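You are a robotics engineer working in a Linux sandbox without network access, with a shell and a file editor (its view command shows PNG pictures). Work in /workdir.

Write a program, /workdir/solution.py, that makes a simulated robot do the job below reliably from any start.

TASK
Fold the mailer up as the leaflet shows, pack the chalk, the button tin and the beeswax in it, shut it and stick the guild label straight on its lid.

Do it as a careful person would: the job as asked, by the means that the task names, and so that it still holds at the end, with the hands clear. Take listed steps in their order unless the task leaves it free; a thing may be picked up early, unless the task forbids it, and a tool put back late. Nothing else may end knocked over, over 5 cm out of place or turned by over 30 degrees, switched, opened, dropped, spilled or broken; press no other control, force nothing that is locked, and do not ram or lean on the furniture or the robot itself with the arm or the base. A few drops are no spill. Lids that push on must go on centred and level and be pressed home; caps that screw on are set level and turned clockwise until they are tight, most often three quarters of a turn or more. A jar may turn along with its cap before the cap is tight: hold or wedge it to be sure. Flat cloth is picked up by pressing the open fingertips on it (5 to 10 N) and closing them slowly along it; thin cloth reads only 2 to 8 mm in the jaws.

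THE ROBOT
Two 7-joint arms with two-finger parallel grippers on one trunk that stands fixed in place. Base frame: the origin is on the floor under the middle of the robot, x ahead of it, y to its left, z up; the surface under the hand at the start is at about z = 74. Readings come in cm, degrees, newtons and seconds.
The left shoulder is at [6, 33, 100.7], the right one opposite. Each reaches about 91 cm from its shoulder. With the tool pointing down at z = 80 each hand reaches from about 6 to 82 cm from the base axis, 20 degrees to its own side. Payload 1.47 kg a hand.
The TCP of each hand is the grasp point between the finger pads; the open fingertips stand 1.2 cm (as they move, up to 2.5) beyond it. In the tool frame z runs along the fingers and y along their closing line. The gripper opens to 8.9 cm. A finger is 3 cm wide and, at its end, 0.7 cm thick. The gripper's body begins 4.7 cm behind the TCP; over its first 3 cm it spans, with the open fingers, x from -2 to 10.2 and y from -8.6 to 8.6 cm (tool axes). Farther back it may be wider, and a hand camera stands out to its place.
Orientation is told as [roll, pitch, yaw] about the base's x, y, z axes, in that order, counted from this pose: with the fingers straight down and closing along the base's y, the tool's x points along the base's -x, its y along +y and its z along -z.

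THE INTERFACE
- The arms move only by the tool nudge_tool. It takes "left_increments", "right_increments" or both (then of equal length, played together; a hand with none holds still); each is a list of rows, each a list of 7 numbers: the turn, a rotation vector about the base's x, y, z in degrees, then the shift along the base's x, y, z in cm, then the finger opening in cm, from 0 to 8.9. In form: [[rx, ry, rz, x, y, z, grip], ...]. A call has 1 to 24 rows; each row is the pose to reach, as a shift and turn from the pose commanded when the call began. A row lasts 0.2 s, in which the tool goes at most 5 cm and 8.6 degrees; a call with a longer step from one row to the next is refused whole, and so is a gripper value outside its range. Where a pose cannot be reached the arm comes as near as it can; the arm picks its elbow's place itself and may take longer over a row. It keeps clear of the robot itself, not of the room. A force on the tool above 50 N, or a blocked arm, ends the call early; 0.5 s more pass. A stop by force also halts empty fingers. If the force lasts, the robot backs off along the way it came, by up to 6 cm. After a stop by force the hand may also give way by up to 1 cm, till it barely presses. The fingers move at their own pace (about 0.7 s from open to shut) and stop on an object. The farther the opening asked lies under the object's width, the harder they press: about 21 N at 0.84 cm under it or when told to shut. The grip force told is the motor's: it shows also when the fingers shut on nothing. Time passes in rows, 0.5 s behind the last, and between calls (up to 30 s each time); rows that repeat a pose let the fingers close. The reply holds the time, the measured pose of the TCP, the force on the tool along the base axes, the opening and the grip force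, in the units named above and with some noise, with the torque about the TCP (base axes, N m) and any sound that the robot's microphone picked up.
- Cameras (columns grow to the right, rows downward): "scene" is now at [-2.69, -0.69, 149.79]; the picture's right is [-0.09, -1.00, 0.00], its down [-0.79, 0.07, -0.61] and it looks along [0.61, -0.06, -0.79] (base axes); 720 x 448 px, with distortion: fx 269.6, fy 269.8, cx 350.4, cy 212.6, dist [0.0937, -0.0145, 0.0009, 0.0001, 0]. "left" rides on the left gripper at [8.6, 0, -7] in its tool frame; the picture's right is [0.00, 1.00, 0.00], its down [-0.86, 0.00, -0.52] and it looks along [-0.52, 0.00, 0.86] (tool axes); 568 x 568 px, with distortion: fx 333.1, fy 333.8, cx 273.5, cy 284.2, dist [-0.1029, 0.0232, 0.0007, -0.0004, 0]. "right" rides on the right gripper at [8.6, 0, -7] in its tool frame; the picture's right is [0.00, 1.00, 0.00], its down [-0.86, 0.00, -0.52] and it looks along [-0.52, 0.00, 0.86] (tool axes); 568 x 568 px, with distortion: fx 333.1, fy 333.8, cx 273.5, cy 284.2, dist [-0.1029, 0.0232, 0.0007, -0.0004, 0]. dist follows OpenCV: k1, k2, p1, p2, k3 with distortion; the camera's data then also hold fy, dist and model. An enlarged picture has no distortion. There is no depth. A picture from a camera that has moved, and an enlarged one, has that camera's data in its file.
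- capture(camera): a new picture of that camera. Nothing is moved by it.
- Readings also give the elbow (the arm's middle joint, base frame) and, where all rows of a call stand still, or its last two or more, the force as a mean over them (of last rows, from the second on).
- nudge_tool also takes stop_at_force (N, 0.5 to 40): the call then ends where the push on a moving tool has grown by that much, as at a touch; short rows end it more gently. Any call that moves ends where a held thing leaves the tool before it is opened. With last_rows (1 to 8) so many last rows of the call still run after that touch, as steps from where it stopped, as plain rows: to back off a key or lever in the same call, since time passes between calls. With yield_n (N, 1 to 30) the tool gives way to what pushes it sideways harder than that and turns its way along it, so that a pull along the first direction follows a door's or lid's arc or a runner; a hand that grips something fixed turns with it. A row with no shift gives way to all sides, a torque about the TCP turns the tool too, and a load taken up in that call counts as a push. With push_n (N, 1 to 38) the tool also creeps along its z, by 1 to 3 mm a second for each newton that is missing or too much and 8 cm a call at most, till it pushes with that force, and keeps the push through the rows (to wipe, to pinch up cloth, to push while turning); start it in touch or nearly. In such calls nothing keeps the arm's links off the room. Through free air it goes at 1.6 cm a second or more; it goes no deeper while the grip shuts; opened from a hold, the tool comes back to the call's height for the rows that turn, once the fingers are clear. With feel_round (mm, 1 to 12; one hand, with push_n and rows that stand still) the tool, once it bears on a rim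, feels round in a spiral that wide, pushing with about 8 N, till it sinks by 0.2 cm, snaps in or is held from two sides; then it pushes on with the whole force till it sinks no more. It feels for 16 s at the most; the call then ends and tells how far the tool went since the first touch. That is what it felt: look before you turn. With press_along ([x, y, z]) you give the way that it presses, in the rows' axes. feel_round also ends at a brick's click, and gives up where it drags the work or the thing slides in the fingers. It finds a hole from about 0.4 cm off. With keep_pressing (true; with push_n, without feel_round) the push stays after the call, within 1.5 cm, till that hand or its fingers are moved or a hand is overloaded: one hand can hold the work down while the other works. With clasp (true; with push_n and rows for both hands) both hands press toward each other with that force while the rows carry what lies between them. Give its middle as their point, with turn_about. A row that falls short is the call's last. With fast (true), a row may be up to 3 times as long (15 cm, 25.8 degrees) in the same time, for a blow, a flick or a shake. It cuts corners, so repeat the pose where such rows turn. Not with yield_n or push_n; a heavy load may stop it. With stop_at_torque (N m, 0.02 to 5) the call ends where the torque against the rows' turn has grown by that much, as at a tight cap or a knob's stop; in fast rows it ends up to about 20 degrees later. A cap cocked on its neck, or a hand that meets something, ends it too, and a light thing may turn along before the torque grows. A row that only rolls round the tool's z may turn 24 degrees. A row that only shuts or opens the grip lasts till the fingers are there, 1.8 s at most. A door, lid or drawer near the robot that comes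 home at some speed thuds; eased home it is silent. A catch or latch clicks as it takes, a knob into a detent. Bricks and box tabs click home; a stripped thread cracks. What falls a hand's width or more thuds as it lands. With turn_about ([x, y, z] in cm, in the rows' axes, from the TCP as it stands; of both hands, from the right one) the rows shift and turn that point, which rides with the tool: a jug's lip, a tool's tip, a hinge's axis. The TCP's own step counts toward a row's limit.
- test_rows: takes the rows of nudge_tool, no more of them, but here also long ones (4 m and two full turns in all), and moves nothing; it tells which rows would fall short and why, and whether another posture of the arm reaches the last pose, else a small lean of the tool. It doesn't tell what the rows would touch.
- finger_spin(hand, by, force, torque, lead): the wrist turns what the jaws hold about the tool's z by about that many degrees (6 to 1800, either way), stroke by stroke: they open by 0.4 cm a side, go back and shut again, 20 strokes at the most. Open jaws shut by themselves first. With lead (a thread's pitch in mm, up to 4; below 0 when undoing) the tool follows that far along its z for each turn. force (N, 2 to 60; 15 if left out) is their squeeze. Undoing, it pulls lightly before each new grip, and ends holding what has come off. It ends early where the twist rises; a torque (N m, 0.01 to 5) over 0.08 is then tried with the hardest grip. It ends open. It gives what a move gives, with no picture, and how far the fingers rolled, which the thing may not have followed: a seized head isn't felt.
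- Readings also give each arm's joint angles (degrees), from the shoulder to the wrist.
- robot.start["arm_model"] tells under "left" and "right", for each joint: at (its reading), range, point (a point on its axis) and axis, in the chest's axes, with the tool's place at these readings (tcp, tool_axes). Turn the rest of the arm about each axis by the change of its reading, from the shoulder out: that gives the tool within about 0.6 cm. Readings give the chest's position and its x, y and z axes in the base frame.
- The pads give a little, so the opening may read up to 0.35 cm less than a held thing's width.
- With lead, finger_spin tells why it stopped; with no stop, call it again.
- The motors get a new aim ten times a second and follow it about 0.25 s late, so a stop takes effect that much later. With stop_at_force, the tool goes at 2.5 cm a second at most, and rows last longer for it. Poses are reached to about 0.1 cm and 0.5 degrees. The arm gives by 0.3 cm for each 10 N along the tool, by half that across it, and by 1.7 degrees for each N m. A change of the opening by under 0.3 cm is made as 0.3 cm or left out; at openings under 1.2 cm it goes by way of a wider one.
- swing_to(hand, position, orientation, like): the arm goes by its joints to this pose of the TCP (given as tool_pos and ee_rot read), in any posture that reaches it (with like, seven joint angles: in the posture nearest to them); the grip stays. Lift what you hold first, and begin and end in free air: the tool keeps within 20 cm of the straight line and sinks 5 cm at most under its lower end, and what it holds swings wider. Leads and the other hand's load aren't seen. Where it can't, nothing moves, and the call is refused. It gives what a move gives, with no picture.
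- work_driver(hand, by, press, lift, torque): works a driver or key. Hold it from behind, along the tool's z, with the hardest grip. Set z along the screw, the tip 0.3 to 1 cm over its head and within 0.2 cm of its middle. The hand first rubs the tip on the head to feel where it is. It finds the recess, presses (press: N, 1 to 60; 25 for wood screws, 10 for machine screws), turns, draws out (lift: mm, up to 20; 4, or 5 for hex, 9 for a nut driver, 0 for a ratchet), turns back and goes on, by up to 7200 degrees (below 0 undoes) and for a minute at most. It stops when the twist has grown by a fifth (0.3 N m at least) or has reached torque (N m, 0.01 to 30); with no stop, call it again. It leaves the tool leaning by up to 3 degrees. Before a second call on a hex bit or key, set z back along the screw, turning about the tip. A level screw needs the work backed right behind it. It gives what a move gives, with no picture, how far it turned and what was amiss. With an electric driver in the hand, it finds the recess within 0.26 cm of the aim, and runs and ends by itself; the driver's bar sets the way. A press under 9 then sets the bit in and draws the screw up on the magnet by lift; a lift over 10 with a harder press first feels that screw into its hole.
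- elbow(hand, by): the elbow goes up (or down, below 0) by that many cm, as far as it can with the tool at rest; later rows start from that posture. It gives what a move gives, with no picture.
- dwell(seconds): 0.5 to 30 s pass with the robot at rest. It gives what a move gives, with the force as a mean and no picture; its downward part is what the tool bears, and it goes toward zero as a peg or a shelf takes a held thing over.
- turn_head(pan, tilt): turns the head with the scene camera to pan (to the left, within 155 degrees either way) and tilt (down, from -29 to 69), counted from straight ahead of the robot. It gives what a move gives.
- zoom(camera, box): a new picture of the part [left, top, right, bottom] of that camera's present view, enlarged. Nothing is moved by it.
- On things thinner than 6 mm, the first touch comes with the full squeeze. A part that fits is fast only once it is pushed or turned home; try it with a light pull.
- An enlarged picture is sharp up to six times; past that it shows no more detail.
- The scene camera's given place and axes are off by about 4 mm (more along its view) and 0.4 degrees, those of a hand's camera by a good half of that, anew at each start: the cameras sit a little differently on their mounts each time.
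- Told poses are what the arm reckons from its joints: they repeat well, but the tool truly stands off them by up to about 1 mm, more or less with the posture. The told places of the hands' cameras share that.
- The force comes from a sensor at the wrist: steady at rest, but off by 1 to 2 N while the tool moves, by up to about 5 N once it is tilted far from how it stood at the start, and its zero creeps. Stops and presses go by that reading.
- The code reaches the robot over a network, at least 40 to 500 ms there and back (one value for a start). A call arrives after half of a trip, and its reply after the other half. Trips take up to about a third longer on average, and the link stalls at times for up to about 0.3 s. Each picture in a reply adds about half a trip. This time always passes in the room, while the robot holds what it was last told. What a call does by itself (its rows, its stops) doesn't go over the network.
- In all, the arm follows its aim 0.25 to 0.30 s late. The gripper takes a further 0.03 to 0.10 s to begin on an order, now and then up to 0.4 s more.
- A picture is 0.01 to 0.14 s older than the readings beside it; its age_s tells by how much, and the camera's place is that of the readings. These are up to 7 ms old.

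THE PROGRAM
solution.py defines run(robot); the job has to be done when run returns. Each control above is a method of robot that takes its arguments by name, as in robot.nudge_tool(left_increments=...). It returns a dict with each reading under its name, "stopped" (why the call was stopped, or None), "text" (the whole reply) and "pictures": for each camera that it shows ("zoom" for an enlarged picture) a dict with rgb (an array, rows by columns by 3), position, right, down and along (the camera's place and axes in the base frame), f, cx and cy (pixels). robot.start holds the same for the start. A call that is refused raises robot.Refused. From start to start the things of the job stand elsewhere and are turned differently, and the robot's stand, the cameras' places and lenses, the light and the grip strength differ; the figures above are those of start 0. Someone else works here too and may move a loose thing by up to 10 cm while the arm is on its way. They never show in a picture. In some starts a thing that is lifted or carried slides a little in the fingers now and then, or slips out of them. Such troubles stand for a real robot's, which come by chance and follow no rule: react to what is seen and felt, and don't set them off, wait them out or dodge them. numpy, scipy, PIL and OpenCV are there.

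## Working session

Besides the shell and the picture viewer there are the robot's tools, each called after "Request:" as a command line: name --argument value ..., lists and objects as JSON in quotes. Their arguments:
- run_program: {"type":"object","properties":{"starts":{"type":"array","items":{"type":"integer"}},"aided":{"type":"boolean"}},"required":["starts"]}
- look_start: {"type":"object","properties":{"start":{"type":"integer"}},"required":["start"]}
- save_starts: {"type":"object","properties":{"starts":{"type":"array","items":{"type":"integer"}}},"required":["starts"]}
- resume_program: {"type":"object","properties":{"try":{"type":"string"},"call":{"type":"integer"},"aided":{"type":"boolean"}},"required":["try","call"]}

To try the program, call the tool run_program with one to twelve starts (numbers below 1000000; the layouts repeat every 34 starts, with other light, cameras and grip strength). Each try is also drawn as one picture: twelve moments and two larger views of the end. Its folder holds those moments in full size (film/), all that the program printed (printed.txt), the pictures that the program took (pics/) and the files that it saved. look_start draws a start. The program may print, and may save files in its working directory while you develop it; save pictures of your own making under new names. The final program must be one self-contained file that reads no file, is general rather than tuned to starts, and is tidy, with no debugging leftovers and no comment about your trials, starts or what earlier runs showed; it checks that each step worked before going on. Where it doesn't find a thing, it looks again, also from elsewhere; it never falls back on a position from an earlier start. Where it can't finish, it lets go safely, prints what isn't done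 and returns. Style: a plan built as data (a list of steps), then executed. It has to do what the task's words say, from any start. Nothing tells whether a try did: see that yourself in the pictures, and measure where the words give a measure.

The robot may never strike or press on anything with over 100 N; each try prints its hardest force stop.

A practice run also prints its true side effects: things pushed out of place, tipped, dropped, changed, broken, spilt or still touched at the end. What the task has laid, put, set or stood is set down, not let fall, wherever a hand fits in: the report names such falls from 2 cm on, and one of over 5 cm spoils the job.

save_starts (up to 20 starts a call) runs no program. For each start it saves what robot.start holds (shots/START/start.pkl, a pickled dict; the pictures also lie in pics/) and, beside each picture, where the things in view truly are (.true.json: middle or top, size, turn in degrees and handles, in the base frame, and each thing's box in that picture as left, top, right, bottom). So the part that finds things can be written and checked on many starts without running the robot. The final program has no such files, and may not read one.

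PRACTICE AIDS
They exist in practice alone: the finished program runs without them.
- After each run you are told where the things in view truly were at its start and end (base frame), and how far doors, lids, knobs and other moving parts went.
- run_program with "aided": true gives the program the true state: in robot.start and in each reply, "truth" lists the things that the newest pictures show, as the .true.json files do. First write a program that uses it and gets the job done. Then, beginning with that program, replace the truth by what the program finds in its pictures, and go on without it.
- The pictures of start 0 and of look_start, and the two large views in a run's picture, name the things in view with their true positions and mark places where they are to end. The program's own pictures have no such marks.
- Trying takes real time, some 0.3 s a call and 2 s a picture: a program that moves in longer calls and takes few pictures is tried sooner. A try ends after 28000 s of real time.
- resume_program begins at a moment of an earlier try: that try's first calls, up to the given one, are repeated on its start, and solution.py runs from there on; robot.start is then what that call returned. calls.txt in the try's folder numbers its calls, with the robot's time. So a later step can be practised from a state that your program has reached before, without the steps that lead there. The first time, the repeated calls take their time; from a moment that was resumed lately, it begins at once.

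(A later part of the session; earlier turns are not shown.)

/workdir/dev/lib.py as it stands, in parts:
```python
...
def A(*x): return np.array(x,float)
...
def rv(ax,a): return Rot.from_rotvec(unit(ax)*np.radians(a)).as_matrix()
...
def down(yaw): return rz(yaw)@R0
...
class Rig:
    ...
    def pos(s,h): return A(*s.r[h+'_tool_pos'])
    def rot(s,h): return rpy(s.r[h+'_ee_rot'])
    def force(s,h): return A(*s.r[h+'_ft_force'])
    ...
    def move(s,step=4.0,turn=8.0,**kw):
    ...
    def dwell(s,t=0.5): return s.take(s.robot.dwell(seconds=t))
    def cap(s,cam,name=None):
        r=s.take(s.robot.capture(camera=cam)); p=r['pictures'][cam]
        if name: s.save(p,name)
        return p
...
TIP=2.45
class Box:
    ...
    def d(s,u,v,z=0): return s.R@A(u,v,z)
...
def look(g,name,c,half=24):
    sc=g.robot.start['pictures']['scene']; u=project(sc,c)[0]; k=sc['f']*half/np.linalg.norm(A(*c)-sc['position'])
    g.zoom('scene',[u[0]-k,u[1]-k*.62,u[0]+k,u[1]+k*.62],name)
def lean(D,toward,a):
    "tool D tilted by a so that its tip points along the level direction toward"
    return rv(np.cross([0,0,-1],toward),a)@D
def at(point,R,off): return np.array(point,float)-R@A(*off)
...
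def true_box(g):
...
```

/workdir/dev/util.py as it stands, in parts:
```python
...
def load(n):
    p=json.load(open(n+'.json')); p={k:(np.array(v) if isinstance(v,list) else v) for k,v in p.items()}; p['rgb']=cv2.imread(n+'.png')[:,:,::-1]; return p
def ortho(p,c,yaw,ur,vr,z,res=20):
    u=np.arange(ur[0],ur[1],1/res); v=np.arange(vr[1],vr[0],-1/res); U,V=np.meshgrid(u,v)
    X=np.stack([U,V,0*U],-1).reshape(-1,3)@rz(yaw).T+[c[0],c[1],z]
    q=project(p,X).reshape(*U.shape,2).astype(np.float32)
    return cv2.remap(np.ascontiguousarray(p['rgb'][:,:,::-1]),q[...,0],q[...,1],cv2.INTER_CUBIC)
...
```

View /tmp/s.png

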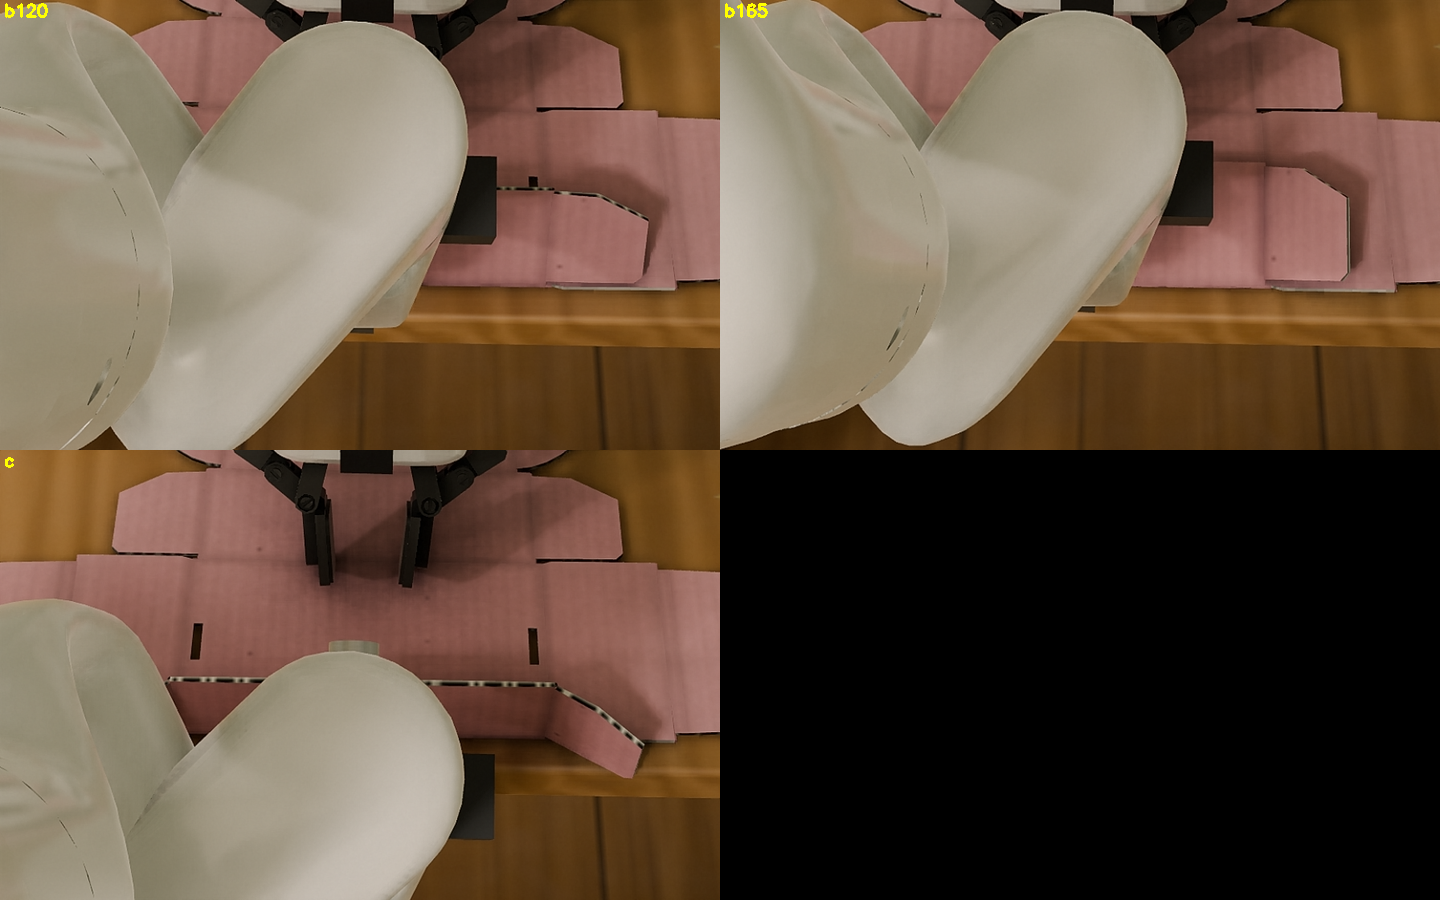

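```bash
cd /workdir
for r in 006 007 008 009 010; do echo == $r; dev/pr $r 150 | head -32; done
```

```text
== 006
 t=2.4 l: p=[55.85 24.94 77.51] e=0.07 F=[0.2 -0.3 0.1] w=0.0 r: p=[52.85 -2.35 77.49] e=0.06 F=[0.0 -0.3 0.2] w=0.0
 t=4.6 l: p=[55.78 24.91 77.46] e=0.09 F=[0.2 0.0 0.1] w=0.0 r: p=[52.91 -2.36 76.7] e=0.00 F=[-2.9 -3.4 11.5] w=0.0
   >> stopped in row 8 (left hand): the force on the tool changed by as much as w
 t=7.1 l: p=[55.8 24.95 76.45] e=0.00 F=[-0.1 0.2 0.3] w=0.0 r: p=[52.91 -2.35 76.71] e=0.01 F=[-1.6 -3.1 10.0] w=0.0
 t=8.3 l: p=[55.81 24.96 76.47] e=0.02 F=[0.1 0.0 0.0] w=0.0 r: p=[52.91 -2.35 76.71] e=0.01 F=[-1.5 -3.0 10.0] w=0.0
   >> stopped in row 10 (left hand): the force on the tool changed by as much as 
 t=11.3 l: p=[55.82 24.34 76.53] e=0.00 F=[0.7 0.9 0.2] w=0.0 r: p=[52.91 -2.34 76.71] e=0.02 F=[-1.4 -3.0 9.9] w=0.0
 t=12.8 l: p=[55.81 24.34 76.52] e=0.01 F=[0.5 0.7 0.1] w=0.0 r: p=[52.91 -2.34 76.71] e=0.02 F=[-1.4 -3.1 9.8] w=0.0
bw=0 fw=0 lbe=0 liw=-0 low=0 lwt=-0 rbe=0 rfe=0 row=0 rwt=-0
3 t=15.6 l: p=[55.8 24.28 77.15] e=0.10 F=[0.1 2.6 -0.1] w=0.0 r: p=[52.92 -2.34 76.71] e=0.02 F=[-1.4 -3.1 9.8] w=0.0
bw=0 fw=0 lbe=0 liw=1 low=2 lwt=1 rbe=0 rfe=0 row=0 rwt=-0
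6 t=17.0 l: p=[55.8 24.19 77.86] e=0.07 F=[0.4 2.3 0.0] w=0.0 r: p=[52.92 -2.34 76.71] e=0.02 F=[-1.5 -3.0 9.8] w=0.0
bw=0 fw=0 lbe=0 liw=3 low=3 lwt=3 rbe=0 rfe=0 row=0 rwt=-0
10 t=19.2 l: p=[55.8 24.05 78.71] e=0.08 F=[0.3 2.1 -0.1] w=0.0 r: p=[52.92 -2.34 76.71] e=0.02 F=[-1.3 -2.8 9.8] w=0.0
bw=0 fw=0 lbe=0 liw=5 low=5 lwt=5 rbe=0 rfe=0 row=0 rwt=-0
15 t=20.8 l: p=[55.77 23.71 79.81] e=0.06 F=[0.6 1.9 -0.1] w=0.0 r: p=[52.92 -2.34 76.71] e=0.02 F=[-1.3 -2.8 9.8] w=0.0
bw=0 fw=0 lbe=0 liw=7 low=8 lwt=8 rbe=0 rfe=0 row=0 rwt=-0
20 t=22.4 l: p=[55.83 23.37 80.93] e=0.03 F=[0.0 0.1 -0.2] w=0.0 r: p=[52.92 -2.34 76.71] e=0.02 F=[-1.0 -2.7 9.6] w=0.0
bw=0 fw=0 lbe=0 liw=-0 low=0 lwt=-0 rbe=0 rfe=0 row=0 rwt=-0
30 t=25.1 l: p=[55.79 22.41 82.93] e=0.06 F=[0.2 0.1 0.0] w=0.0 r: p=[52.92 -2.33 76.71] e=0.03 F=[-1.1 -2.8 9.6] w=0.0
bw=0 fw=0 lbe=0 liw=-0 low=0 lwt=-0 rbe=0 rfe=0 row=0 rwt=-0
40 t=27.1 l: p=[55.72 20.99 84.77] e=0.09 F=[-0.1 0.2 0.0] w=0.0 r: p=[52.92 -2.33 76.71] e=0.03 F=[-1.1 -2.9 9.8] w=0.0
bw=0 fw=0 lbe=0 liw=-0 low=0 lwt=-0 rbe=0 rfe=0 row=0 rwt=-0
50 t=29.9 l: p=[55.77 19.41 86.39] e=0.01 F=[-0.1 0.1 -0.1] w=0.0 r: p=[52.92 -2.33 76.71] e=0.03 F=[-0.9 -1.4 9.0] w=0.0
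bw=0 fw=0 lbe=0 liw=-0 low=0 lwt=-0 rbe=0 rfe=0 row=0 rwt=-0
60 t=31.9 l: p=[55.69 17.5 87.68] e=0.08 F=[0.1 -0.2 0.0] w=0.0 r: p=[52.93 -2.33 76.71] e=0.04 F=[-1.2 -1.9 9.4] w=0.0
bw=0 fw=0 lbe=0 liw=-0 low=0 lwt=-0 rbe=0 rfe=0 row=0 rwt=-0
bw=0 fw=0 liw=-0 low=0 lid=-0 rbe=0 rfe=0 riw=-0 row=0 rwt=-0
bw=0 fw=0 liw=-0 low=0 lid=-0 rbe=0 rfe=0 riw=-0 row=0 rwt=-0
......................................................................................................................................................
== 007
   >> stopped in row 7 (left hand): the force on the tool changed by as much as w
   >> stopped in row 10 (left hand): the force on the tool changed by as much as 
 t=11.2 l: p=[55.78 24.32 76.52] e=0.00 F=[0.4 1.3 -0.1] w=0.0 r: p=[52.86 -4.34 76.72] e=0.02 F=[-1.5 -3.2 10.1] w=0.0
lift [-0.7  4.3  1.9] bw=0 fw=0 liw=26 low=-0 lwt=19 rbe=0 rfe=0 riw=-0 row=0 rwt=-0
in [ 0.2  0.  -0.1] bw=0 fw=0 lbe=0 liw=8 low=0 lwt=4 rbe=0 rfe=0 row=0 rwt=-0
in [ 0.5 -0.1  0.1] bw=0 fw=0 lbe=0 liw=8 low=0 lwt=4 rbe=0 rfe=0 row=0 rwt=-0
in [0.3 0.  0. ] bw=0 fw=0 lbe=0 liw=8 low=0 lwt=4 rbe=0 rfe=0 row=0 rwt=-0
in [ 0.2  0.1 -0.2] bw=0 fw=0 lbe=0 liw=8 low=0 lwt=4 rbe=0 rfe=0 row=0 rwt=-0
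60 [0.2 0.1 0. ] bw=0 fw=0 lbe=0 liw=8 low=0 lwt=4 rbe=0 rfe=0 row=0 rwt=-0
  back [ 0.3  0.  -0.2] bw=0 fw=0 lbe=0 liw=8 low=0 lwt=4 rbe=0 rfe=0 row=0 rwt=-0
   [ 0.2  0.  -0.2] bw=0 fw=0 lbe=0 liw=8 low=0 lwt=4 rbe=0 rfe=0 row=0 rwt=-0
75 [ 0.1  0.  -0.3] bw=0 fw=0 lbe=0 liw=8 low=0 lwt=4 rbe=0 rfe=0 row=0 rwt=-0
  back [ 0.3  0.1 -0.2] bw=0 fw=0 lbe=0 liw=8 low=0 lwt=4 rbe=0 rfe=0 row=0 rwt=-0
   [ 0.2 -0.2  0. ] bw=0 fw=0 lbe=0 liw=8 low=0 lwt=4 rbe=0 rfe=0 row=0 rwt=-0
90 [ 0.1 -0.3 -0.1] bw=0 fw=0 lbe=0 liw=8 low=0 lwt=4 rbe=0 rfe=0 row=0 rwt=-0
  back [ 0.1 -0.1 -0.1] bw=0 fw=0 lbe=0 liw=8 low=0 lwt=4 rbe=0 rfe=0 row=0 rwt=-0
   [ 0.   0.2 -0.3] bw=0 fw=0 lbe=0 liw=8 low=0 lwt=4 rbe=0 rfe=0 row=0 rwt=-0
105 [ 0.4  0.2 -0.2] bw=0 fw=0 lbe=0 liw=8 low=0 lwt=4 rbe=0 rfe=0 row=0 rwt=-0
  back [ 0.3  0.  -0.1] bw=0 fw=0 lbe=0 liw=8 low=0 lwt=4 rbe=0 rfe=0 row=0 rwt=-0
   [ 0.2  0.1 -0.2] bw=0 fw=0 lbe=0 liw=8 low=0 lwt=4 rbe=0 rfe=0 row=0 rwt=-0
120 [ 0.3  0.2 -0.2] bw=0 fw=0 lbe=0 liw=8 low=0 lwt=4 rbe=0 rfe=0 row=0 rwt=-0
  back [ 0.1 -0.1  0.1] bw=0 fw=0 lbe=0 liw=8 low=0 lwt=4 rbe=0 rfe=0 row=0 rwt=-0
   [ 0.3  0.1 -0.1] bw=0 fw=0 lbe=0 liw=8 low=0 lwt=4 rbe=0 rfe=0 row=0 rwt=-0
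135 [0.2 0.  0. ] bw=0 fw=0 lbe=0 liw=8 low=0 lwt=4 rbe=0 rfe=0 row=0 rwt=-0
  back [ 0.1 -0.1  0.1] bw=0 fw=0 lbe=0 liw=8 low=0 lwt=4 rbe=0 rfe=0 row=0 rwt=-0
   [ 0.1  0.2 -0.1] bw=0 fw=0 lbe=0 liw=8 low=0 lwt=4 rbe=0 rfe=0 row=0 rwt=-0
  back [ 0.2 -0.1  0. ] bw=0 fw=0 lbe=0 liw=8 low=0 lwt=4 rbe=0 rfe=0 row=0 rwt=-0
bw=0 fw=0 lbe=0 liw=8 low=0 lwt=4 rbe=0 rfe=0 row=0 rwt=-0
bw=0 fw=0 lbe=0 liw=8 low=0 lwt=4 rbe=0 rfe=0 row=0 rwt=-0
bw=0 fw=0 lbe=0 liw=8 low=0 lwt=4 rbe=0 rfe=0 row=0 rwt=-0
== 008
   >>  left hand out of reach, approached as far as the arm can: row 12 (row 12: joint 7 at its end (1 is at the shoulder); short by 1.7 cm and 5.0 de
   >>  left hand out of reach, approached as far as the arm can: row 1 (row 1: joint 2, 7 at its end (1 is at the shoulder); short by 0.3 cm and 1.0 d
 t=9.7 l: p=[40.12 8.14 85.63] e=10.10 F=[0.3 0.0 0.0] w=0.0 r: p=[55.31 -4.92 82.59] e=1.49 F=[0.0 -0.2 0.1] w=0.0
[ -6.45082956 -12.79534673  11.63      ]
6.995346733842453
0 [0.19999513 0.00139625 0.        ] 0.0
5 [0.09929944 0.10069569 0.        ] 0.0
10 [-0.00069813  0.09999756 -0.2       ] 0.0
15 [-0.09999756 -0.00069813  0.1       ] 0.0
20 [-0.10069569  0.09929944 -0.1       ] 0.0
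30 [ 0.20069325 -0.09860131  0.        ] 0.0
40 [ 0.19999513  0.00139625 -0.1       ] 0.0
50 [ 0.09929944  0.10069569 -0.1       ] 0.0
60 [-0.10139382  0.199297    0.        ] 0.0
rel [0.19999513 0.00139625 0.2       ] 0.0
70 [ 0.10069569 -0.09929944  0.1       ] 0.0
   rel [ 0.199297    0.10139382 -0.1       ] 0.0
80 [ 0.20139138 -0.19859887 -0.1       ] 0.0
   rel [0.09999756 0.00069813 0.1       ] 0.0
90 [ 0.10069569 -0.09929944 -0.1       ] 0.0
   rel [ 0.09999756  0.00069813 -0.1       ] 0.0
100 [ 0.20069325 -0.09860131  0.1       ] 0.0
   rel [-0.09860131 -0.20069325  0.        ] 0.0
110 [0.19999513 0.00139625 0.1       ] 0.0
   rel [-0.00069813  0.09999756  0.        ] 0.0
120 [ 0.10069569 -0.09929944  0.        ] 0.0
   rel [ 0.09999756  0.00069813 -0.2       ] 0.0
135 [0.29929456 0.10209194 0.        ] 0.0
   rel [0.19999513 0.00139625 0.        ] 0.0
150 [ 0.09999756  0.00069813 -0.3       ] 0.0
   rel [0.09999756 0.00069813 0.        ] 0.0
bw=-0 fw=0 lfe=-0 lid=-0 rbe=0 rfe=-0 riw=-0 rlw=0 row=-0 rwt=-0
== 009
[34.9, -16.4, -8.7, 137.5, -3.0, 58.9, 117.7]
   >> stopped in row 8 (left hand): the force on the tool changed by as much as w
   >> stopped in row 12 (left hand): the force on the tool changed by as much as 
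 t=17.3 l: p=[41.06 5.68 76.41] e=0.00 F=[0.2 0.0 0.1] w=0.0 r: p=[55.47 -5.81 76.65] e=0.05 F=[-1.4 -2.8 9.2] w=0.0
[ -3.99745189 -11.83819574   2.41      ]
6.038195740646392
0 [ 0.3 -0.5  1. ] -0.0
5 [0.1 0.  0. ] -0.0
10 [-0.1  0.1  0. ] -0.0
15 [-0.1  0.2 -0.1] 0.0
20 [ 0.1  0.1 -0.1] 0.0
30 [-0.1  0.1 -0.2] 0.0
40 [ 0.  -0.1 -0.1] 0.0
50 [-0.1 -0.1  0.1] 0.0
60 [ 0.1  0.  -0.1] 0.0
rel [ 0.4 -0.1 -0.1] 0.0
70 [ 0.1 -0.1  0. ] 0.0
   rel [0.2 0.  0. ] 0.0
80 [ 0.2 -0.3 -0.1] 0.0
   rel [0.2 0.1 0.1] 0.0
90 [0.2 0.  0. ] 0.0
   rel [0.1 0.  0.1] 0.0
100 [-0.1 -0.3  0. ] 0.0
   rel [0.3 0.2 0.1] 0.0
110 [ 0.  -0.2  0. ] 0.0
   rel [-0.2  0.1  0.1] 0.0
120 [ 0.3 -0.1 -0.2] 0.0
   rel [ 0.1 -0.1 -0.1] 0.0
135 [ 0.2 -0.2  0. ] 0.0
   rel [0.1 0.1 0. ] 0.0
150 [ 0.1  0.  -0.1] 0.0
   rel [ 0.   0.  -0.1] 0.0
== 010
   >> stopped in row 8 (left hand): the force on the tool changed by as much as w
   >> stopped in row 5 (left hand): the force on the tool changed by as much as w
 t=17.4 l: p=[40.56 4.44 76.41] e=0.00 F=[0.1 -0.2 0.2] w=0.0 r: p=[53.0 -5.37 76.8] e=0.02 F=[-2.5 -5.6 16.3] w=6.16
[ -2.75399148 -12.32952679   2.41      ]
6.529526793229618
0 [0.1 0.  0. ] 0.0
5 [ 0.1 -0.1  0.1] 0.0
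10 [-0.1 -0.  -0.1] 0.0
15 [-0.2 -0.  -0.1] 0.0
20 [0.1 0.1 0. ] 0.0
30 [-0.   0.2 -0.1] 0.0
40 [-0.   0.2 -0.1] 0.0
50 [-0.2 -0.2  0.1] 0.0
60 [0.2 0.1 0. ] 0.0
```

```bash
cd /workdir; for r in 011 012; do echo == $r; dev/pr $r 150 | head -14; done; sed -n '/^def run/,$p' runs/011_start2/solution.py; cat runs/018_start2/calls.txt | cut -c1-150
```

```text
== 011
   >> stopped in row 8 (left hand): the force on the tool changed by as much as w
[52.9  1.6 74. ] -90.5
 t=15.6 l: p=[40.22 4.47 76.41] e=0.00 F=[0.2 0.1 0.1] w=0.0 r: p=[52.86 -6.25 76.81] e=0.00 F=[-3.1 -2.5 17.6] w=6.16
0 [0.1 0.  0. ] 0.0
10 [ 0.   0.  -0.2] 0.0
15 [-0.1  0.2 -0.2] 0.0
20 [-0.1 -0.1 -0.4] 0.0
30 [0.  0.  0.1] 0.0
40 [-0.1 -0.   0. ] 0.0
50 [-0.1 -0.  -0.2] 0.0
60 [-0.2 -0.   0. ] 0.0
== 012
   >> stopped in row 8 (left hand): the force on the tool changed by as much as w
[52.9  1.6 74. ] -90.57293869768345
 t=15.4 l: p=[40.23 4.46 76.41] e=0.00 F=[0.2 0.0 0.1] w=0.0 r: p=[52.9 -6.28 76.8] e=0.01 F=[-3.7 -4.3 18.4] w=6.19
-11.5 [-0.3 -0.3  1. ] 0.0
    [ -2.84 -12.15   2.37] [-3.4 -4.3 18.2] [52.9, 1.6, 74.1]
-11.3 [ 0.  -0.1  0. ] 0.0
    [ -2.85 -11.97   2.4 ] [-3.5 -4.1 18.2] [52.9, 1.6, 74.1]
-11.2 [ 0. -2.  0.] 0.0
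    [ -2.87 -11.91   2.41] [-3.1 -3.9 18.4] [52.9, 1.6, 74.1]
-11.1 [-0.8 -3.5  0.6] 0.0
    [ -2.9  -11.82   2.41] [-2.7 -3.7 18. ] [53.0, 1.6, 74.1]
-11.0 [-2.1 -4.6  1.5] 0.0
    [ -2.91 -11.79   2.41] [-2.5 -3.4 17.9] [53.0, 1.6, 74.1]
-10.9 [-2.3 -5.5  1.9] 0.0
def run(robot):
    g=Rig(robot); B=Box((52.87,1.6),-90.4); D=down(B.yaw+90); L=down(B.yaw)
    RR=lean(down(B.yaw),B.d(-1,0),35); U=-2.8
    g.fly('left',tcp(B(-15,-13,18),L),L)
    g.move(left=[(tcp(B(-5,-13,10),L),L,0),(tcp(B(U,-12.6,1),L),L,0)],right=[(tcp(B(7,0,14),RR),RR,6),(tcp(B(6.5,0,1.6),RR),RR,6)])
    g.move(right=[(None,)]*6,push_n=18,keep_pressing=True,press_along=[0,0,-1])
    g.by('left',[0,0,-1.5],step=.2,stop_at_force=3)
    g.cap('scene'); B=true_box(g); print(B.c,B.yaw); g.show()
    def P(v,z,t):
        R=lean(L,B.d(0,1),t); return (at(B(U,v,z),R,(0,.65,TIP)),R)
    def mv(tag,*w,step=1,pr=1):
        g.move(left=[P(*x) for x in w],step=step,turn=5)
        a=g.truth.get('mailer front wall',{}).get('now')
        if pr: print(tag,(B.R.T@g.force('left')).round(1),a)
        return a
    Lw=6.1
    def arc(a,r,t,pre=0.):
        a=np.radians(a); return (-5.15-r*np.cos(a)-.14*np.sin(a)+pre,.14+r*np.sin(a)-.14*np.cos(a),t)
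    mv(0,(-11.6,.02,0),(-11.3,.02,0),(-11.1,.02,0),(-10.95,.02,0),arc(3,Lw,0,.3),arc(6,Lw,0,.3))
    for a in (10,15,20,30,40,50,60): x=mv(a,arc(a,Lw,0,.3+.004*a))
    look(g,'a0',B(0,-3,3),18)
    if x is not None and x<30: return
    mv('rel',(-13,5,0),(-13,1.5,30))
    for a in (70,80,90,100,110,120,135,150):
        w=[arc(b,4.5,45 if b<100 else 60) for b in range(40,a+1,5)]
        mv(a,*w); 
        if a in(90,135): look(g,f'b{a}',B(0,-3,3),18)
        mv('   rel',*w[::-1],(-11,2,45))
    look(g,'c',B(0,-3,3),18)
    for i in range(3): g.dwell(10); print(g.angles())
1 2.9 s nudge_tool
2 7.9 s nudge_tool
3 11.5 s nudge_tool
4 14.2 s nudge_tool
5 14.7 s capture
6 21.4 s swing_to
7 23.9 s nudge_tool
8 25.9 s nudge_tool
9 30.2 s nudge_tool
10 32.0 s nudge_tool
11 34.5 s nudge_tool
12 36.9 s nudge_tool
13 39.7 s nudge_tool
14 42.3 s nudge_tool
15 42.8 s zoom
16 46.0 s nudge_tool
17 49.0 s nudge_tool
18 52.5 s nudge_tool
19 55.7 s nudge_tool
20 59.3 s nudge_tool
21 62.9 s nudge_tool
22 63.4 s zoom
23 67.6 s nudge_tool
24 68.1 s zoom
```

```bash
cd /workdir; python3 - <<'EOF'
s=open('dev/lib.py').read()
s=s.replace("sc=g.robot.start['pictures']['scene']; u=","sc=g.sc=getattr(g,'sc',None) or g.robot.start.get('pictures',{}).get('scene') or g.cap('scene'); u=")
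open('dev/lib.py','w').write(s)
EOF
cat > dev/e5.py <<'EOF'
def run(robot):
    g=Rig(robot); g.cap('scene'); B=true_box(g); L=down(B.yaw); U=-2.8
    def P(v,z,t):
        R=lean(L,B.d(0,1),t); return (at(B(U,v,z),R,(0,.65,TIP)),R)
    def rep(tag):
        print(tag,g.r['clock'],(B.R.T@g.force('left')).round(1),g.truth.get('mailer front wall',{}).get('now'))
    def mv(tag,*w,step=1,pr=1):
        g.move(left=[P(*x) for x in w],step=step,turn=5); rep(tag)
    def arc(a,r,t,pre=0.):
        a=np.radians(a); return (-5.15-r*np.cos(a)-.14*np.sin(a)+pre,.14+r*np.sin(a)-.14*np.cos(a),t)
    rep('start')
    for a,ts in ((100,[]),(100,[2]),(100,[2,4]),(100,[2,4,8,16]),(125,[]),(125,[2,4,8,16])):
        w=[arc(b,4.5,25) for b in [*range(50,a,10),a]]
        mv(a,*w)
        for t in ts: g.dwell(t); rep('  dw')
        mv('   rel',*w[::-1],arc(40,4.5,25))
        g.dwell(3); rep('   rel+3')
EOF
dev/mk dev/e5.py
```

```text
ok
```

Request:
resume_program --try "018_start2" --call 11 --aided true

```text
start 2: the program ran to its end; ended at 169 s after 30 calls; force stops 0; side effects: swap box is still touched; picture: runs/019_start2/film.png
truly, at the start (base frame, cm): mailer middle [52.9, 1.6, 74.1], turned -90.0 degrees; chalk middle [74.9, 25.7, 74.8], turned -118.0 degrees; mailer inside top [53.3, 1.6, 74.3], turned -90.0 degrees; button tin middle [59.6, 41.2, 74.8], turned 105.0 degrees; beeswax middle [65.1, 22.5, 74.8], turned -157.0 degrees; guild label middle [55.4, -39.6, 81.6], turned -74.0 degrees; mailer right inner wall middle [52.7, -17.5, 74.1], turned to -0.0 degrees (shut 90.0, open 0.0); mailer right wall top middle [52.7, -14.2, 74.1], turned to -0.0 degrees (shut 90.0, open 0.0); mailer right outer wall middle [52.8, -10.8,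 74.1], turned to -0.0 degrees (shut 90.0, open 0.0); mailer right back ear middle [60.8, -9.7, 74.1], turned to 0.0 degrees (shut 90.0, open 0.0); label feeder middle [60.5, -38.1, 77.7], turned -74.0 degrees; mailer right front ear middle [44.7, -9.6, 74.1], turned to -0.0 degrees (shut 90.0, open 0.0); mailer left inner wall middle [53.0, 20.7, 74.1], turned to -0.0 degrees (shut 90.0, open 0.0); mailer right lid wing middle [69.0, -9.0, 74.1], turned to 0.0 degrees (shut 90.0, open 0.0); mailer left wall top middle [53.0, 17.4, 74.1], turned to -0.0 degrees (shut 90.0, open 0.0); mailer left outer wall middle [53.0, 14.0, 74.1], turned to -0.0 degrees (shut 90.0, open 0.0)
truly, at the end (base frame, cm): mailer middle [45.0, 3.0, 74.1], turned -98.0 degrees; chalk middle [74.9, 25.7, 74.8], turned -118.0 degrees; mailer inside top [45.4, 2.9, 74.3], turned -98.0 degrees; button tin middle [59.6, 41.2, 74.8], turned 105.0 degrees; beeswax middle [65.1, 22.5, 74.8], turned -157.0 degrees; mailer back wall middle [53.2, 1.9, 74.2], turned to 0.1 degrees (shut 90.0, open 0.0); mailer front wall middle [39.0, 3.8, 77.0], turned to 72.4 degrees (shut 90.0, open 0.0); mailer right back ear middle [51.5, -9.3, 74.2], turned to 0.1 degrees (shut 90.0, open 0.0); mailer lid middle [61.1, 0.8, 74.2], turned to -0.1 degrees (shut 90.0, open 0.0); mailer left front ear middle [40.6, 14.9, 76.9], turned to 0.0 degrees (shut 90.0, open 0.0); mailer right front ear middle [37.5, -7.4, 76.9], turned to 0.0 degrees (shut 90.0, open 0.0); mailer left back ear middle [54.5, 13.0, 74.2], turned to 0.2 degrees (shut 90.0, open 0.0); mailer right outer wall middle [43.4, -9.3, 74.2], turned to 0.0 degrees (shut 90.0, open 0.0); mailer left outer wall middle [46.7, 15.3, 74.2], turned to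 0.4 degrees (shut 90.0, open 0.0); mailer right lid wing middle [59.7, -9.5, 74.2], turned to 0.1 degrees (shut 90.0, open 0.0); mailer left lid wing middle [62.5, 11.1, 74.2], turned to 0.0 degrees (shut 90.0, open 0.0)
truly, parts that move: mailer right inner wall turns from 90 (shut) to 0 (open) degrees: -0 at the start, -0 to 0.1 on the way, 0.1 at the end; mailer right wall top turns from 90 (shut) to 0 (open) degrees: -0 at the start, -0 to -0 on the way, -0 at the end; mailer right outer wall turns from 90 (shut) to 0 (open) degrees: -0 at the start, -0 to 1.8 on the way, 0 at the end; mailer right back ear turns from 90 (shut) to 0 (open) degrees: 0 at the start, 0 to 0.1 on the way, 0.1 at the end; mailer right front ear turns from 90 (shut) to 0 (open) degrees: -0 at the start, -0 to -0 on the way, 0 at the end; mailer left inner wall turns from 90 (shut) to 0 (open) degrees: -0 at the start, -0 to 0.1 on the way, 0.1 at the end; mailer right lid wing turns from 90 (shut) to 0 (open) degrees: 0 at the start, 0 to 0.1 on the way, 0.1 at the end; mailer left wall top turns from 90 (shut) to 0 (open) degrees: -0 at the start, -0 to -0 on the way, -0 at the end
start 34.5 [ 0.3 -0.2  0. ] 36.5
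100 38.0 [ 6.9 -5.3  2.8] 94.7
   rel 40.4 [ 2.5 -2.3  1.2] 48.6
   rel+3 44.4 [ 2.3 -2.7  1.8] 48.6
100 46.6 [ 6.  -5.   0.7] 94.4
  dw 49.6 [ 1.8 -3.2  0.7] 97.8
   rel 52.0 [0.  0.2 0.1] 54.6
   rel+3 55.9 [-0.1  0.1  0. ] 54.6
100 58.1 [ 1.5 -2.7  0.1] 98.4
  dw 61.1 [ 1.3 -2.9  0. ] 98.4
  dw 66.1 [ 1.1 -2.8  0.1] 98.4
   rel 68.5 [-0.  -0.1  0.1] 57.2
   rel+3 72.5 [-0.1  0.   0.1] 57.2
100 74.7 [ 1.  -2.7  0.7] 98.4
  dw 77.6 [ 1.2 -2.8  0.7] 98.5
  dw 82.6 [ 1.  -2.7  0.8] 98.5
  dw 91.6 [ 0.9 -2.8  0.8] 98.5
  dw 108.5 [ 0.8 -2.5  1. ] 98.5
   rel 110.9 [-0.1  0.1 -0.1] 57.3
   rel+3 114.9 [-0.1  0.  -0.1] 57.3
125 117.7 [ 1.1 -3.1  1.9] 122.3
   rel 120.7 [0.  0.2 0.1] 64.4
   rel+3 124.7 [0.  0.2 0.1] 64.4
125 127.5 [ 0.8 -2.9  1.8] 122.2
  dw 130.5 [ 0.9 -2.7  1.6] 122.3
  dw 135.4 [ 0.9 -2.6  1.6] 122.4
  dw 144.4 [ 0.7 -2.7  1.7] 122.4
  dw 161.3 [ 0.7 -2.5  1.8] 122.5
   rel 164.4 [ 0.2 -0.   0.2] 72.4
   rel+3 168.3 [ 0.1 -0.   0.4] 72.4
```

```bash
cd /workdir
ls runs/018_start2/film; python3 -c "
import cv2,glob
for f in sorted(glob.glob('runs/018_start2/film/*.png'))[:2]+['runs/018_start2/film.png']: print(f,cv2.imread(f).shape)"
```

```text
00_0s.png
01_8s.png
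02_14s.png
03_15s.png
04_21s.png
05_30s.png
06_42s.png
07_49s.png
08_56s.png
09_63s.png
10_68s.png
11_69s.png
runs/018_start2/film/00_0s.png (400, 640, 3)
runs/018_start2/film/01_8s.png (400, 640, 3)
runs/018_start2/film.png (1000, 1280, 3)
```

View /workdir/runs/018_start2/film.png

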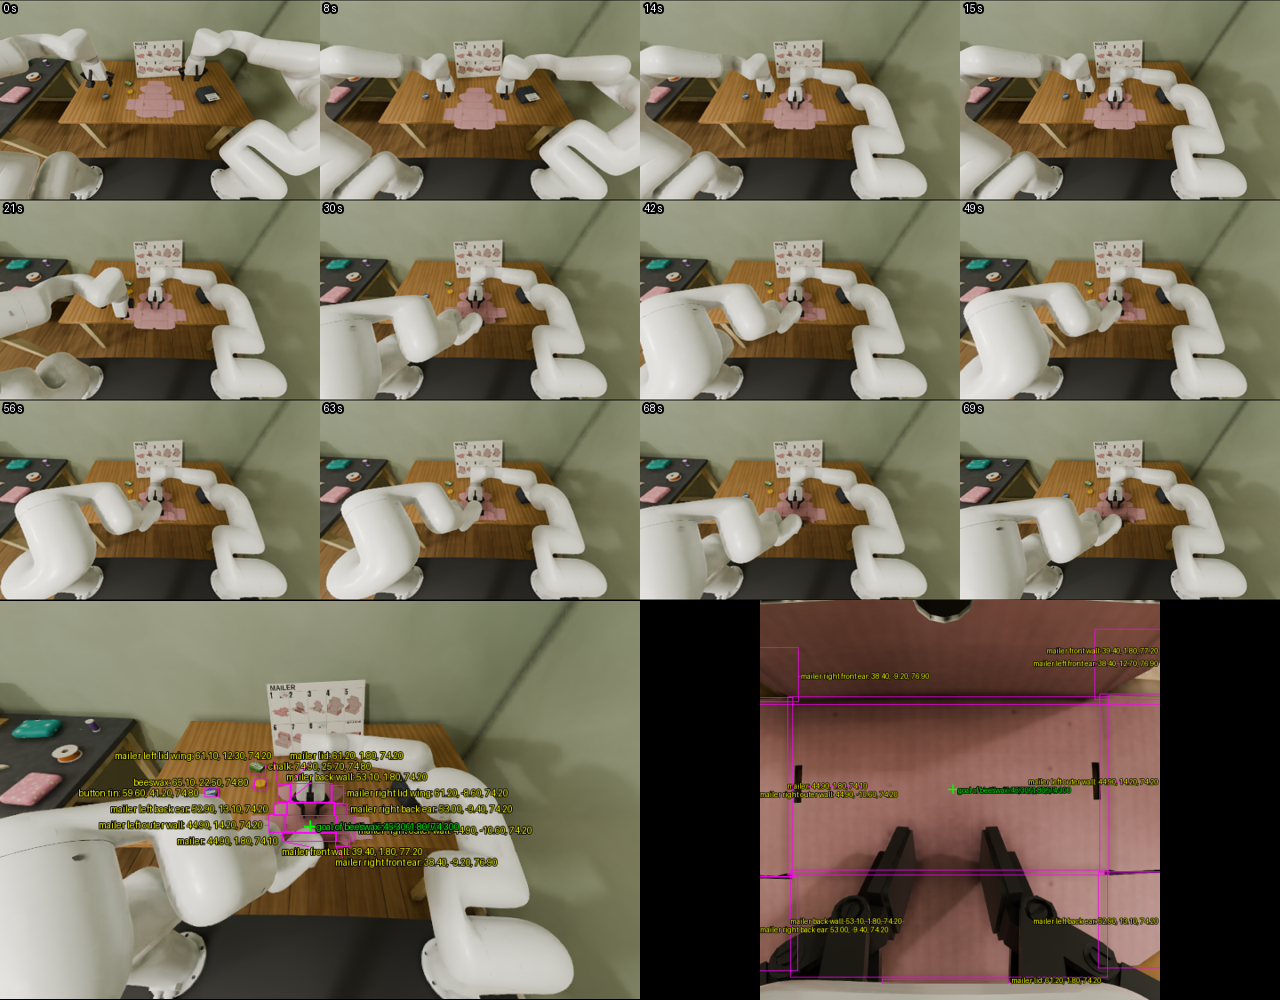

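```bash
cd /workdir; dev/pr 012 120 | sed -n '15,50p' | grep -v '^    '; sed -n '/^def run/,$p' runs/012_start2/solution.py | tail -14; python3 - <<'EOF'
import sys; sys.path.insert(0,'dev')
from util import *
ims=[]
for s in range(0,34):
    p=load(f'shots/{s}/pics/000_scene')
    im=ortho(p,(0,0),-90,(-75,75),(20,105),74,res=1.6)
    for x in (30,40,50): cv2.line(im,(0,int((105-x)*1.6)),(12,int((105-x)*1.6)),(0,0,255),1)
    cv2.putText(im,str(s),(2,12),0,.45,(0,255,255),1)
    ims.append(im)
ims+= [0*ims[0]]*2
cv2.imwrite('/tmp/s.png',np.vstack([np.hstack(ims[i:i+6]) for i in range(0,36,6)]))
EOF
```

```text
-10.8 [-2.7 -6.4  2.5] 0.0
0.1 [-1.8 -4.6 -0.3] 0.2
0.2 [-1.8 -4.4 -0.6] 1.1
0.4 [-1.6 -4.1 -1. ] 3.0
0.8 [0.2 0.  0. ] 0.3
1.4 [-0.1  0.1 -0.1] 0.3
    def mv(tag,*w,step=1,pr=1):
        g.move(left=[P(*x) for x in w],step=step,turn=5)
        a=g.truth.get('mailer front wall',{}).get('now')
        if pr: print(tag,(B.R.T@g.force('left')).round(1),a)
        return a
    Lw=6.1
    def arc(a,r,t,pre=0.):
        a=np.radians(a); return (-5.15-r*np.cos(a)-.14*np.sin(a)+pre,.14+r*np.sin(a)-.14*np.cos(a),t)
    for v in (-11.5,-11.3,-11.2,-11.1,-11.0,-10.9,-10.8):
        mv(v,(v,-.03,0),(v,-.03,0)); print('   ',(B.R.T@(g.pos('left')-B.c)).round(2),g.force('right'),g.truth['mailer']['centre'])
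    g.zoom('left',[200,280,350,430],'a1')
    for z in (.1,.2,.4,.8,1.4):
        v=-10.8+z*z/12; mv(z,(v,z,0),(v,z,0)); print('   ',(B.R.T@(g.pos('left')-B.c)).round(2),g.force('right'))
    g.zoom('left',[200,280,350,430],'a2')
```

View /tmp/s.png

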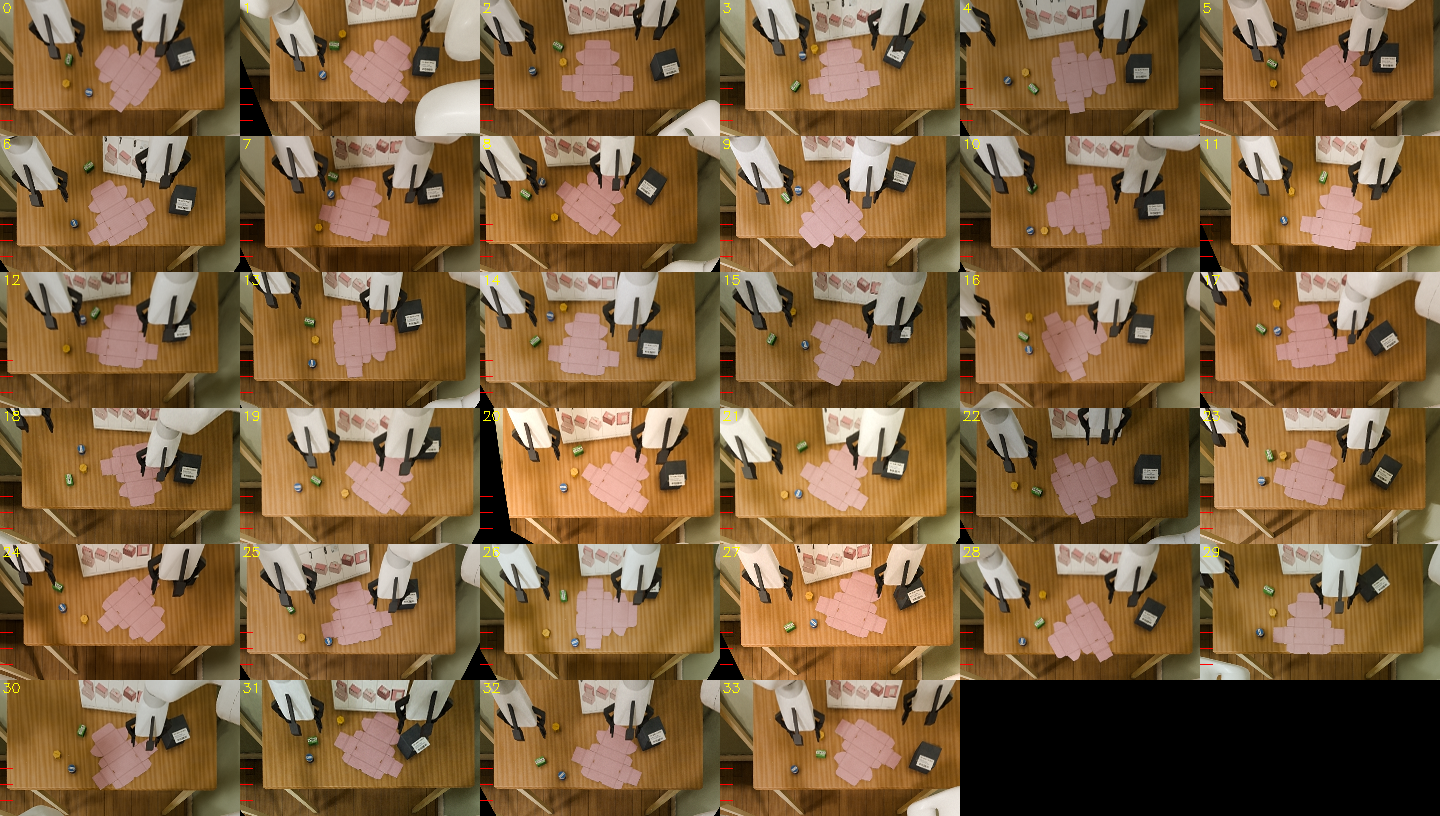

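```bash
cd /workdir; cat >> dev/lib.py <<'EOF'
def tip_len(g): return 2.45+np.sqrt(5.5**2-(g/2-.9)**2)-5.426
class Arm:
    """poses as (a,v,z,la,lv,spin,grip): a = outward on the hand's own side, body leaning (la,lv), spin 0 camera to robot, 90 inward"""
    def __init__(s,g,h): s.g=g; s.h=h; s.sg=-1 if h=='left' else 1
    def pose(s,q):
        B=s.g.B; a,v,z,la,lv,spin,gr=q; R=down(B.yaw+90-s.sg*spin); t=np.hypot(la,lv)
        if t>1e-6: R=rv(np.cross([0,0,1],B.d(s.sg*la,lv)),t)@R
        return B(s.sg*a,v,z)-R[:,2]*tip_len(gr),R,gr
    def now(s,real=False):
        B=s.g.B; p,R,gr=s.g.cmd[s.h]
        if real: p,R=s.g.pos(s.h),s.g.rot(s.h)
        u,v,z=B.R.T@(p+R[:,2]*tip_len(gr)-B.c); up=B.R.T@-R[:,2]; n=np.hypot(*up[:2]); t=np.degrees(np.arctan2(n,up[2])); l=up[:2]/max(n,1e-9)*t
        D=rv(np.cross([0,0,1],-R[:,2]),-t)@R if n>1e-6 else R
        yaw=np.degrees(np.arctan2(-D[1,0],-D[0,0])); spin=(-s.sg*(yaw-B.yaw-90)+60)%360-60
        return A(s.sg*u,v,z,s.sg*l[0],l[1],spin,gr)
    def fill(s,q,cur): return A(*[c if x is None else x for x,c in zip(list(q)+[None]*(7-len(q)),cur)])
    def go(s,*pts,**kw): return together(s.g,{s:pts},**kw)
    def F(s): f=s.g.B.R.T@s.g.force(s.h); return A(s.sg*f[0],f[1],f[2]).round(1)
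    def press(s,n=20): return s.g.move(**{s.h:[(None,)]*6},push_n=n,keep_pressing=True,press_along=[0,0,-1])
    def rep(s,tag=''):
        m=s.g.truth.get('mailer',{}); print(tag,s.now(True)[:3].round(2),'F',s.F(),s.g.angles(),m.get('centre'),m.get('yaw'),m.get('tilt'))
def together(g,ways,step=4.,turn=8.,**kw):
    cur={a:a.now() for a in ways}; out={a.h:[] for a in ways}
    for i in range(max(map(len,ways.values()))):
        tg={a:a.fill(w[min(i,len(w)-1)],cur[a]) for a,w in ways.items()}
        k=max(1,*[int(np.ceil(max(np.linalg.norm(tg[a][:3]-cur[a][:3])/step,np.linalg.norm(tg[a][3:6]-cur[a][3:6])/turn)-1e-3)) for a in ways])
        for a in ways: out[a.h]+=[a.pose(cur[a]+(tg[a]-cur[a])*j/k) for j in range(1,k+1)]
        cur=tg
    return g.move(**out,step=4.9,turn=8.5,**kw)
def setup(robot):
    g=Rig(robot); g.sc=g.cap('scene'); g.B=true_box(g); return g,Arm(g,'left'),Arm(g,'right')
def cs(a): a=np.radians(a); return np.cos(a),np.sin(a)
KNOWN={}
def angles(s):
    KNOWN.update({k:t['now'] for k,t in s.truth.items() if 'now' in t})
    return ' '.join(f"{''.join(w[0] for w in k.split()[1:]) if len(k.split())>2 else k.split()[1]}={t['now']:.0f}" for k,t in sorted(s.truth.items()) if abs(t.get('now',0))>=.5)
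Rig.angles=angles
EOF
cat > dev/e6.py <<'EOF'
def run(robot):
    g,L,R=setup(robot); g.B=Box((52.87,1.6),-90.4)
    w=[(18,7.5,8,0,0,0,0),(18,7.5,.5),(18,7.5,0)]; together(g,{L:w,R:w})
    w=[(18,2,0),(18,2.5,0),(18,2.5,12)]; together(g,{L:w,R:w},step=1.2)
    g.cap('scene'); g.B=true_box(g); print(g.B.c,g.B.yaw)
    together(g,{R:[(7,4,14,0,35,0,4),(-1.5,3.5,.9)],L:[(12,-13,12,0,0,90,0),(2.8,-12.6,4)]})
    R.press(28)
    g.cap('scene'); g.B=true_box(g); print(g.B.c,g.B.yaw)
    L.go((2.8,-12.6,.5),(2.8,-12.6,0))
    def edge(th,pre):
        c,s=cs(th); r=6.1+.65-pre; return (2.8,-5.15-r*c-.14*s,.14+r*s-.14*c,0,th)
    L.go(edge(0,0),edge(0,.3),edge(0,.7),step=.2); L.rep(0)
    for th in (3,6,10,15,20,30,40):
        L.go(edge(th,.7),step=.3,turn=2); L.rep(th)
    g.dwell(3); L.rep(); L.go(edge(40,-1),step=.5); L.rep('rel')
EOF
dev/mk dev/e6.py
```

```text
ok
```

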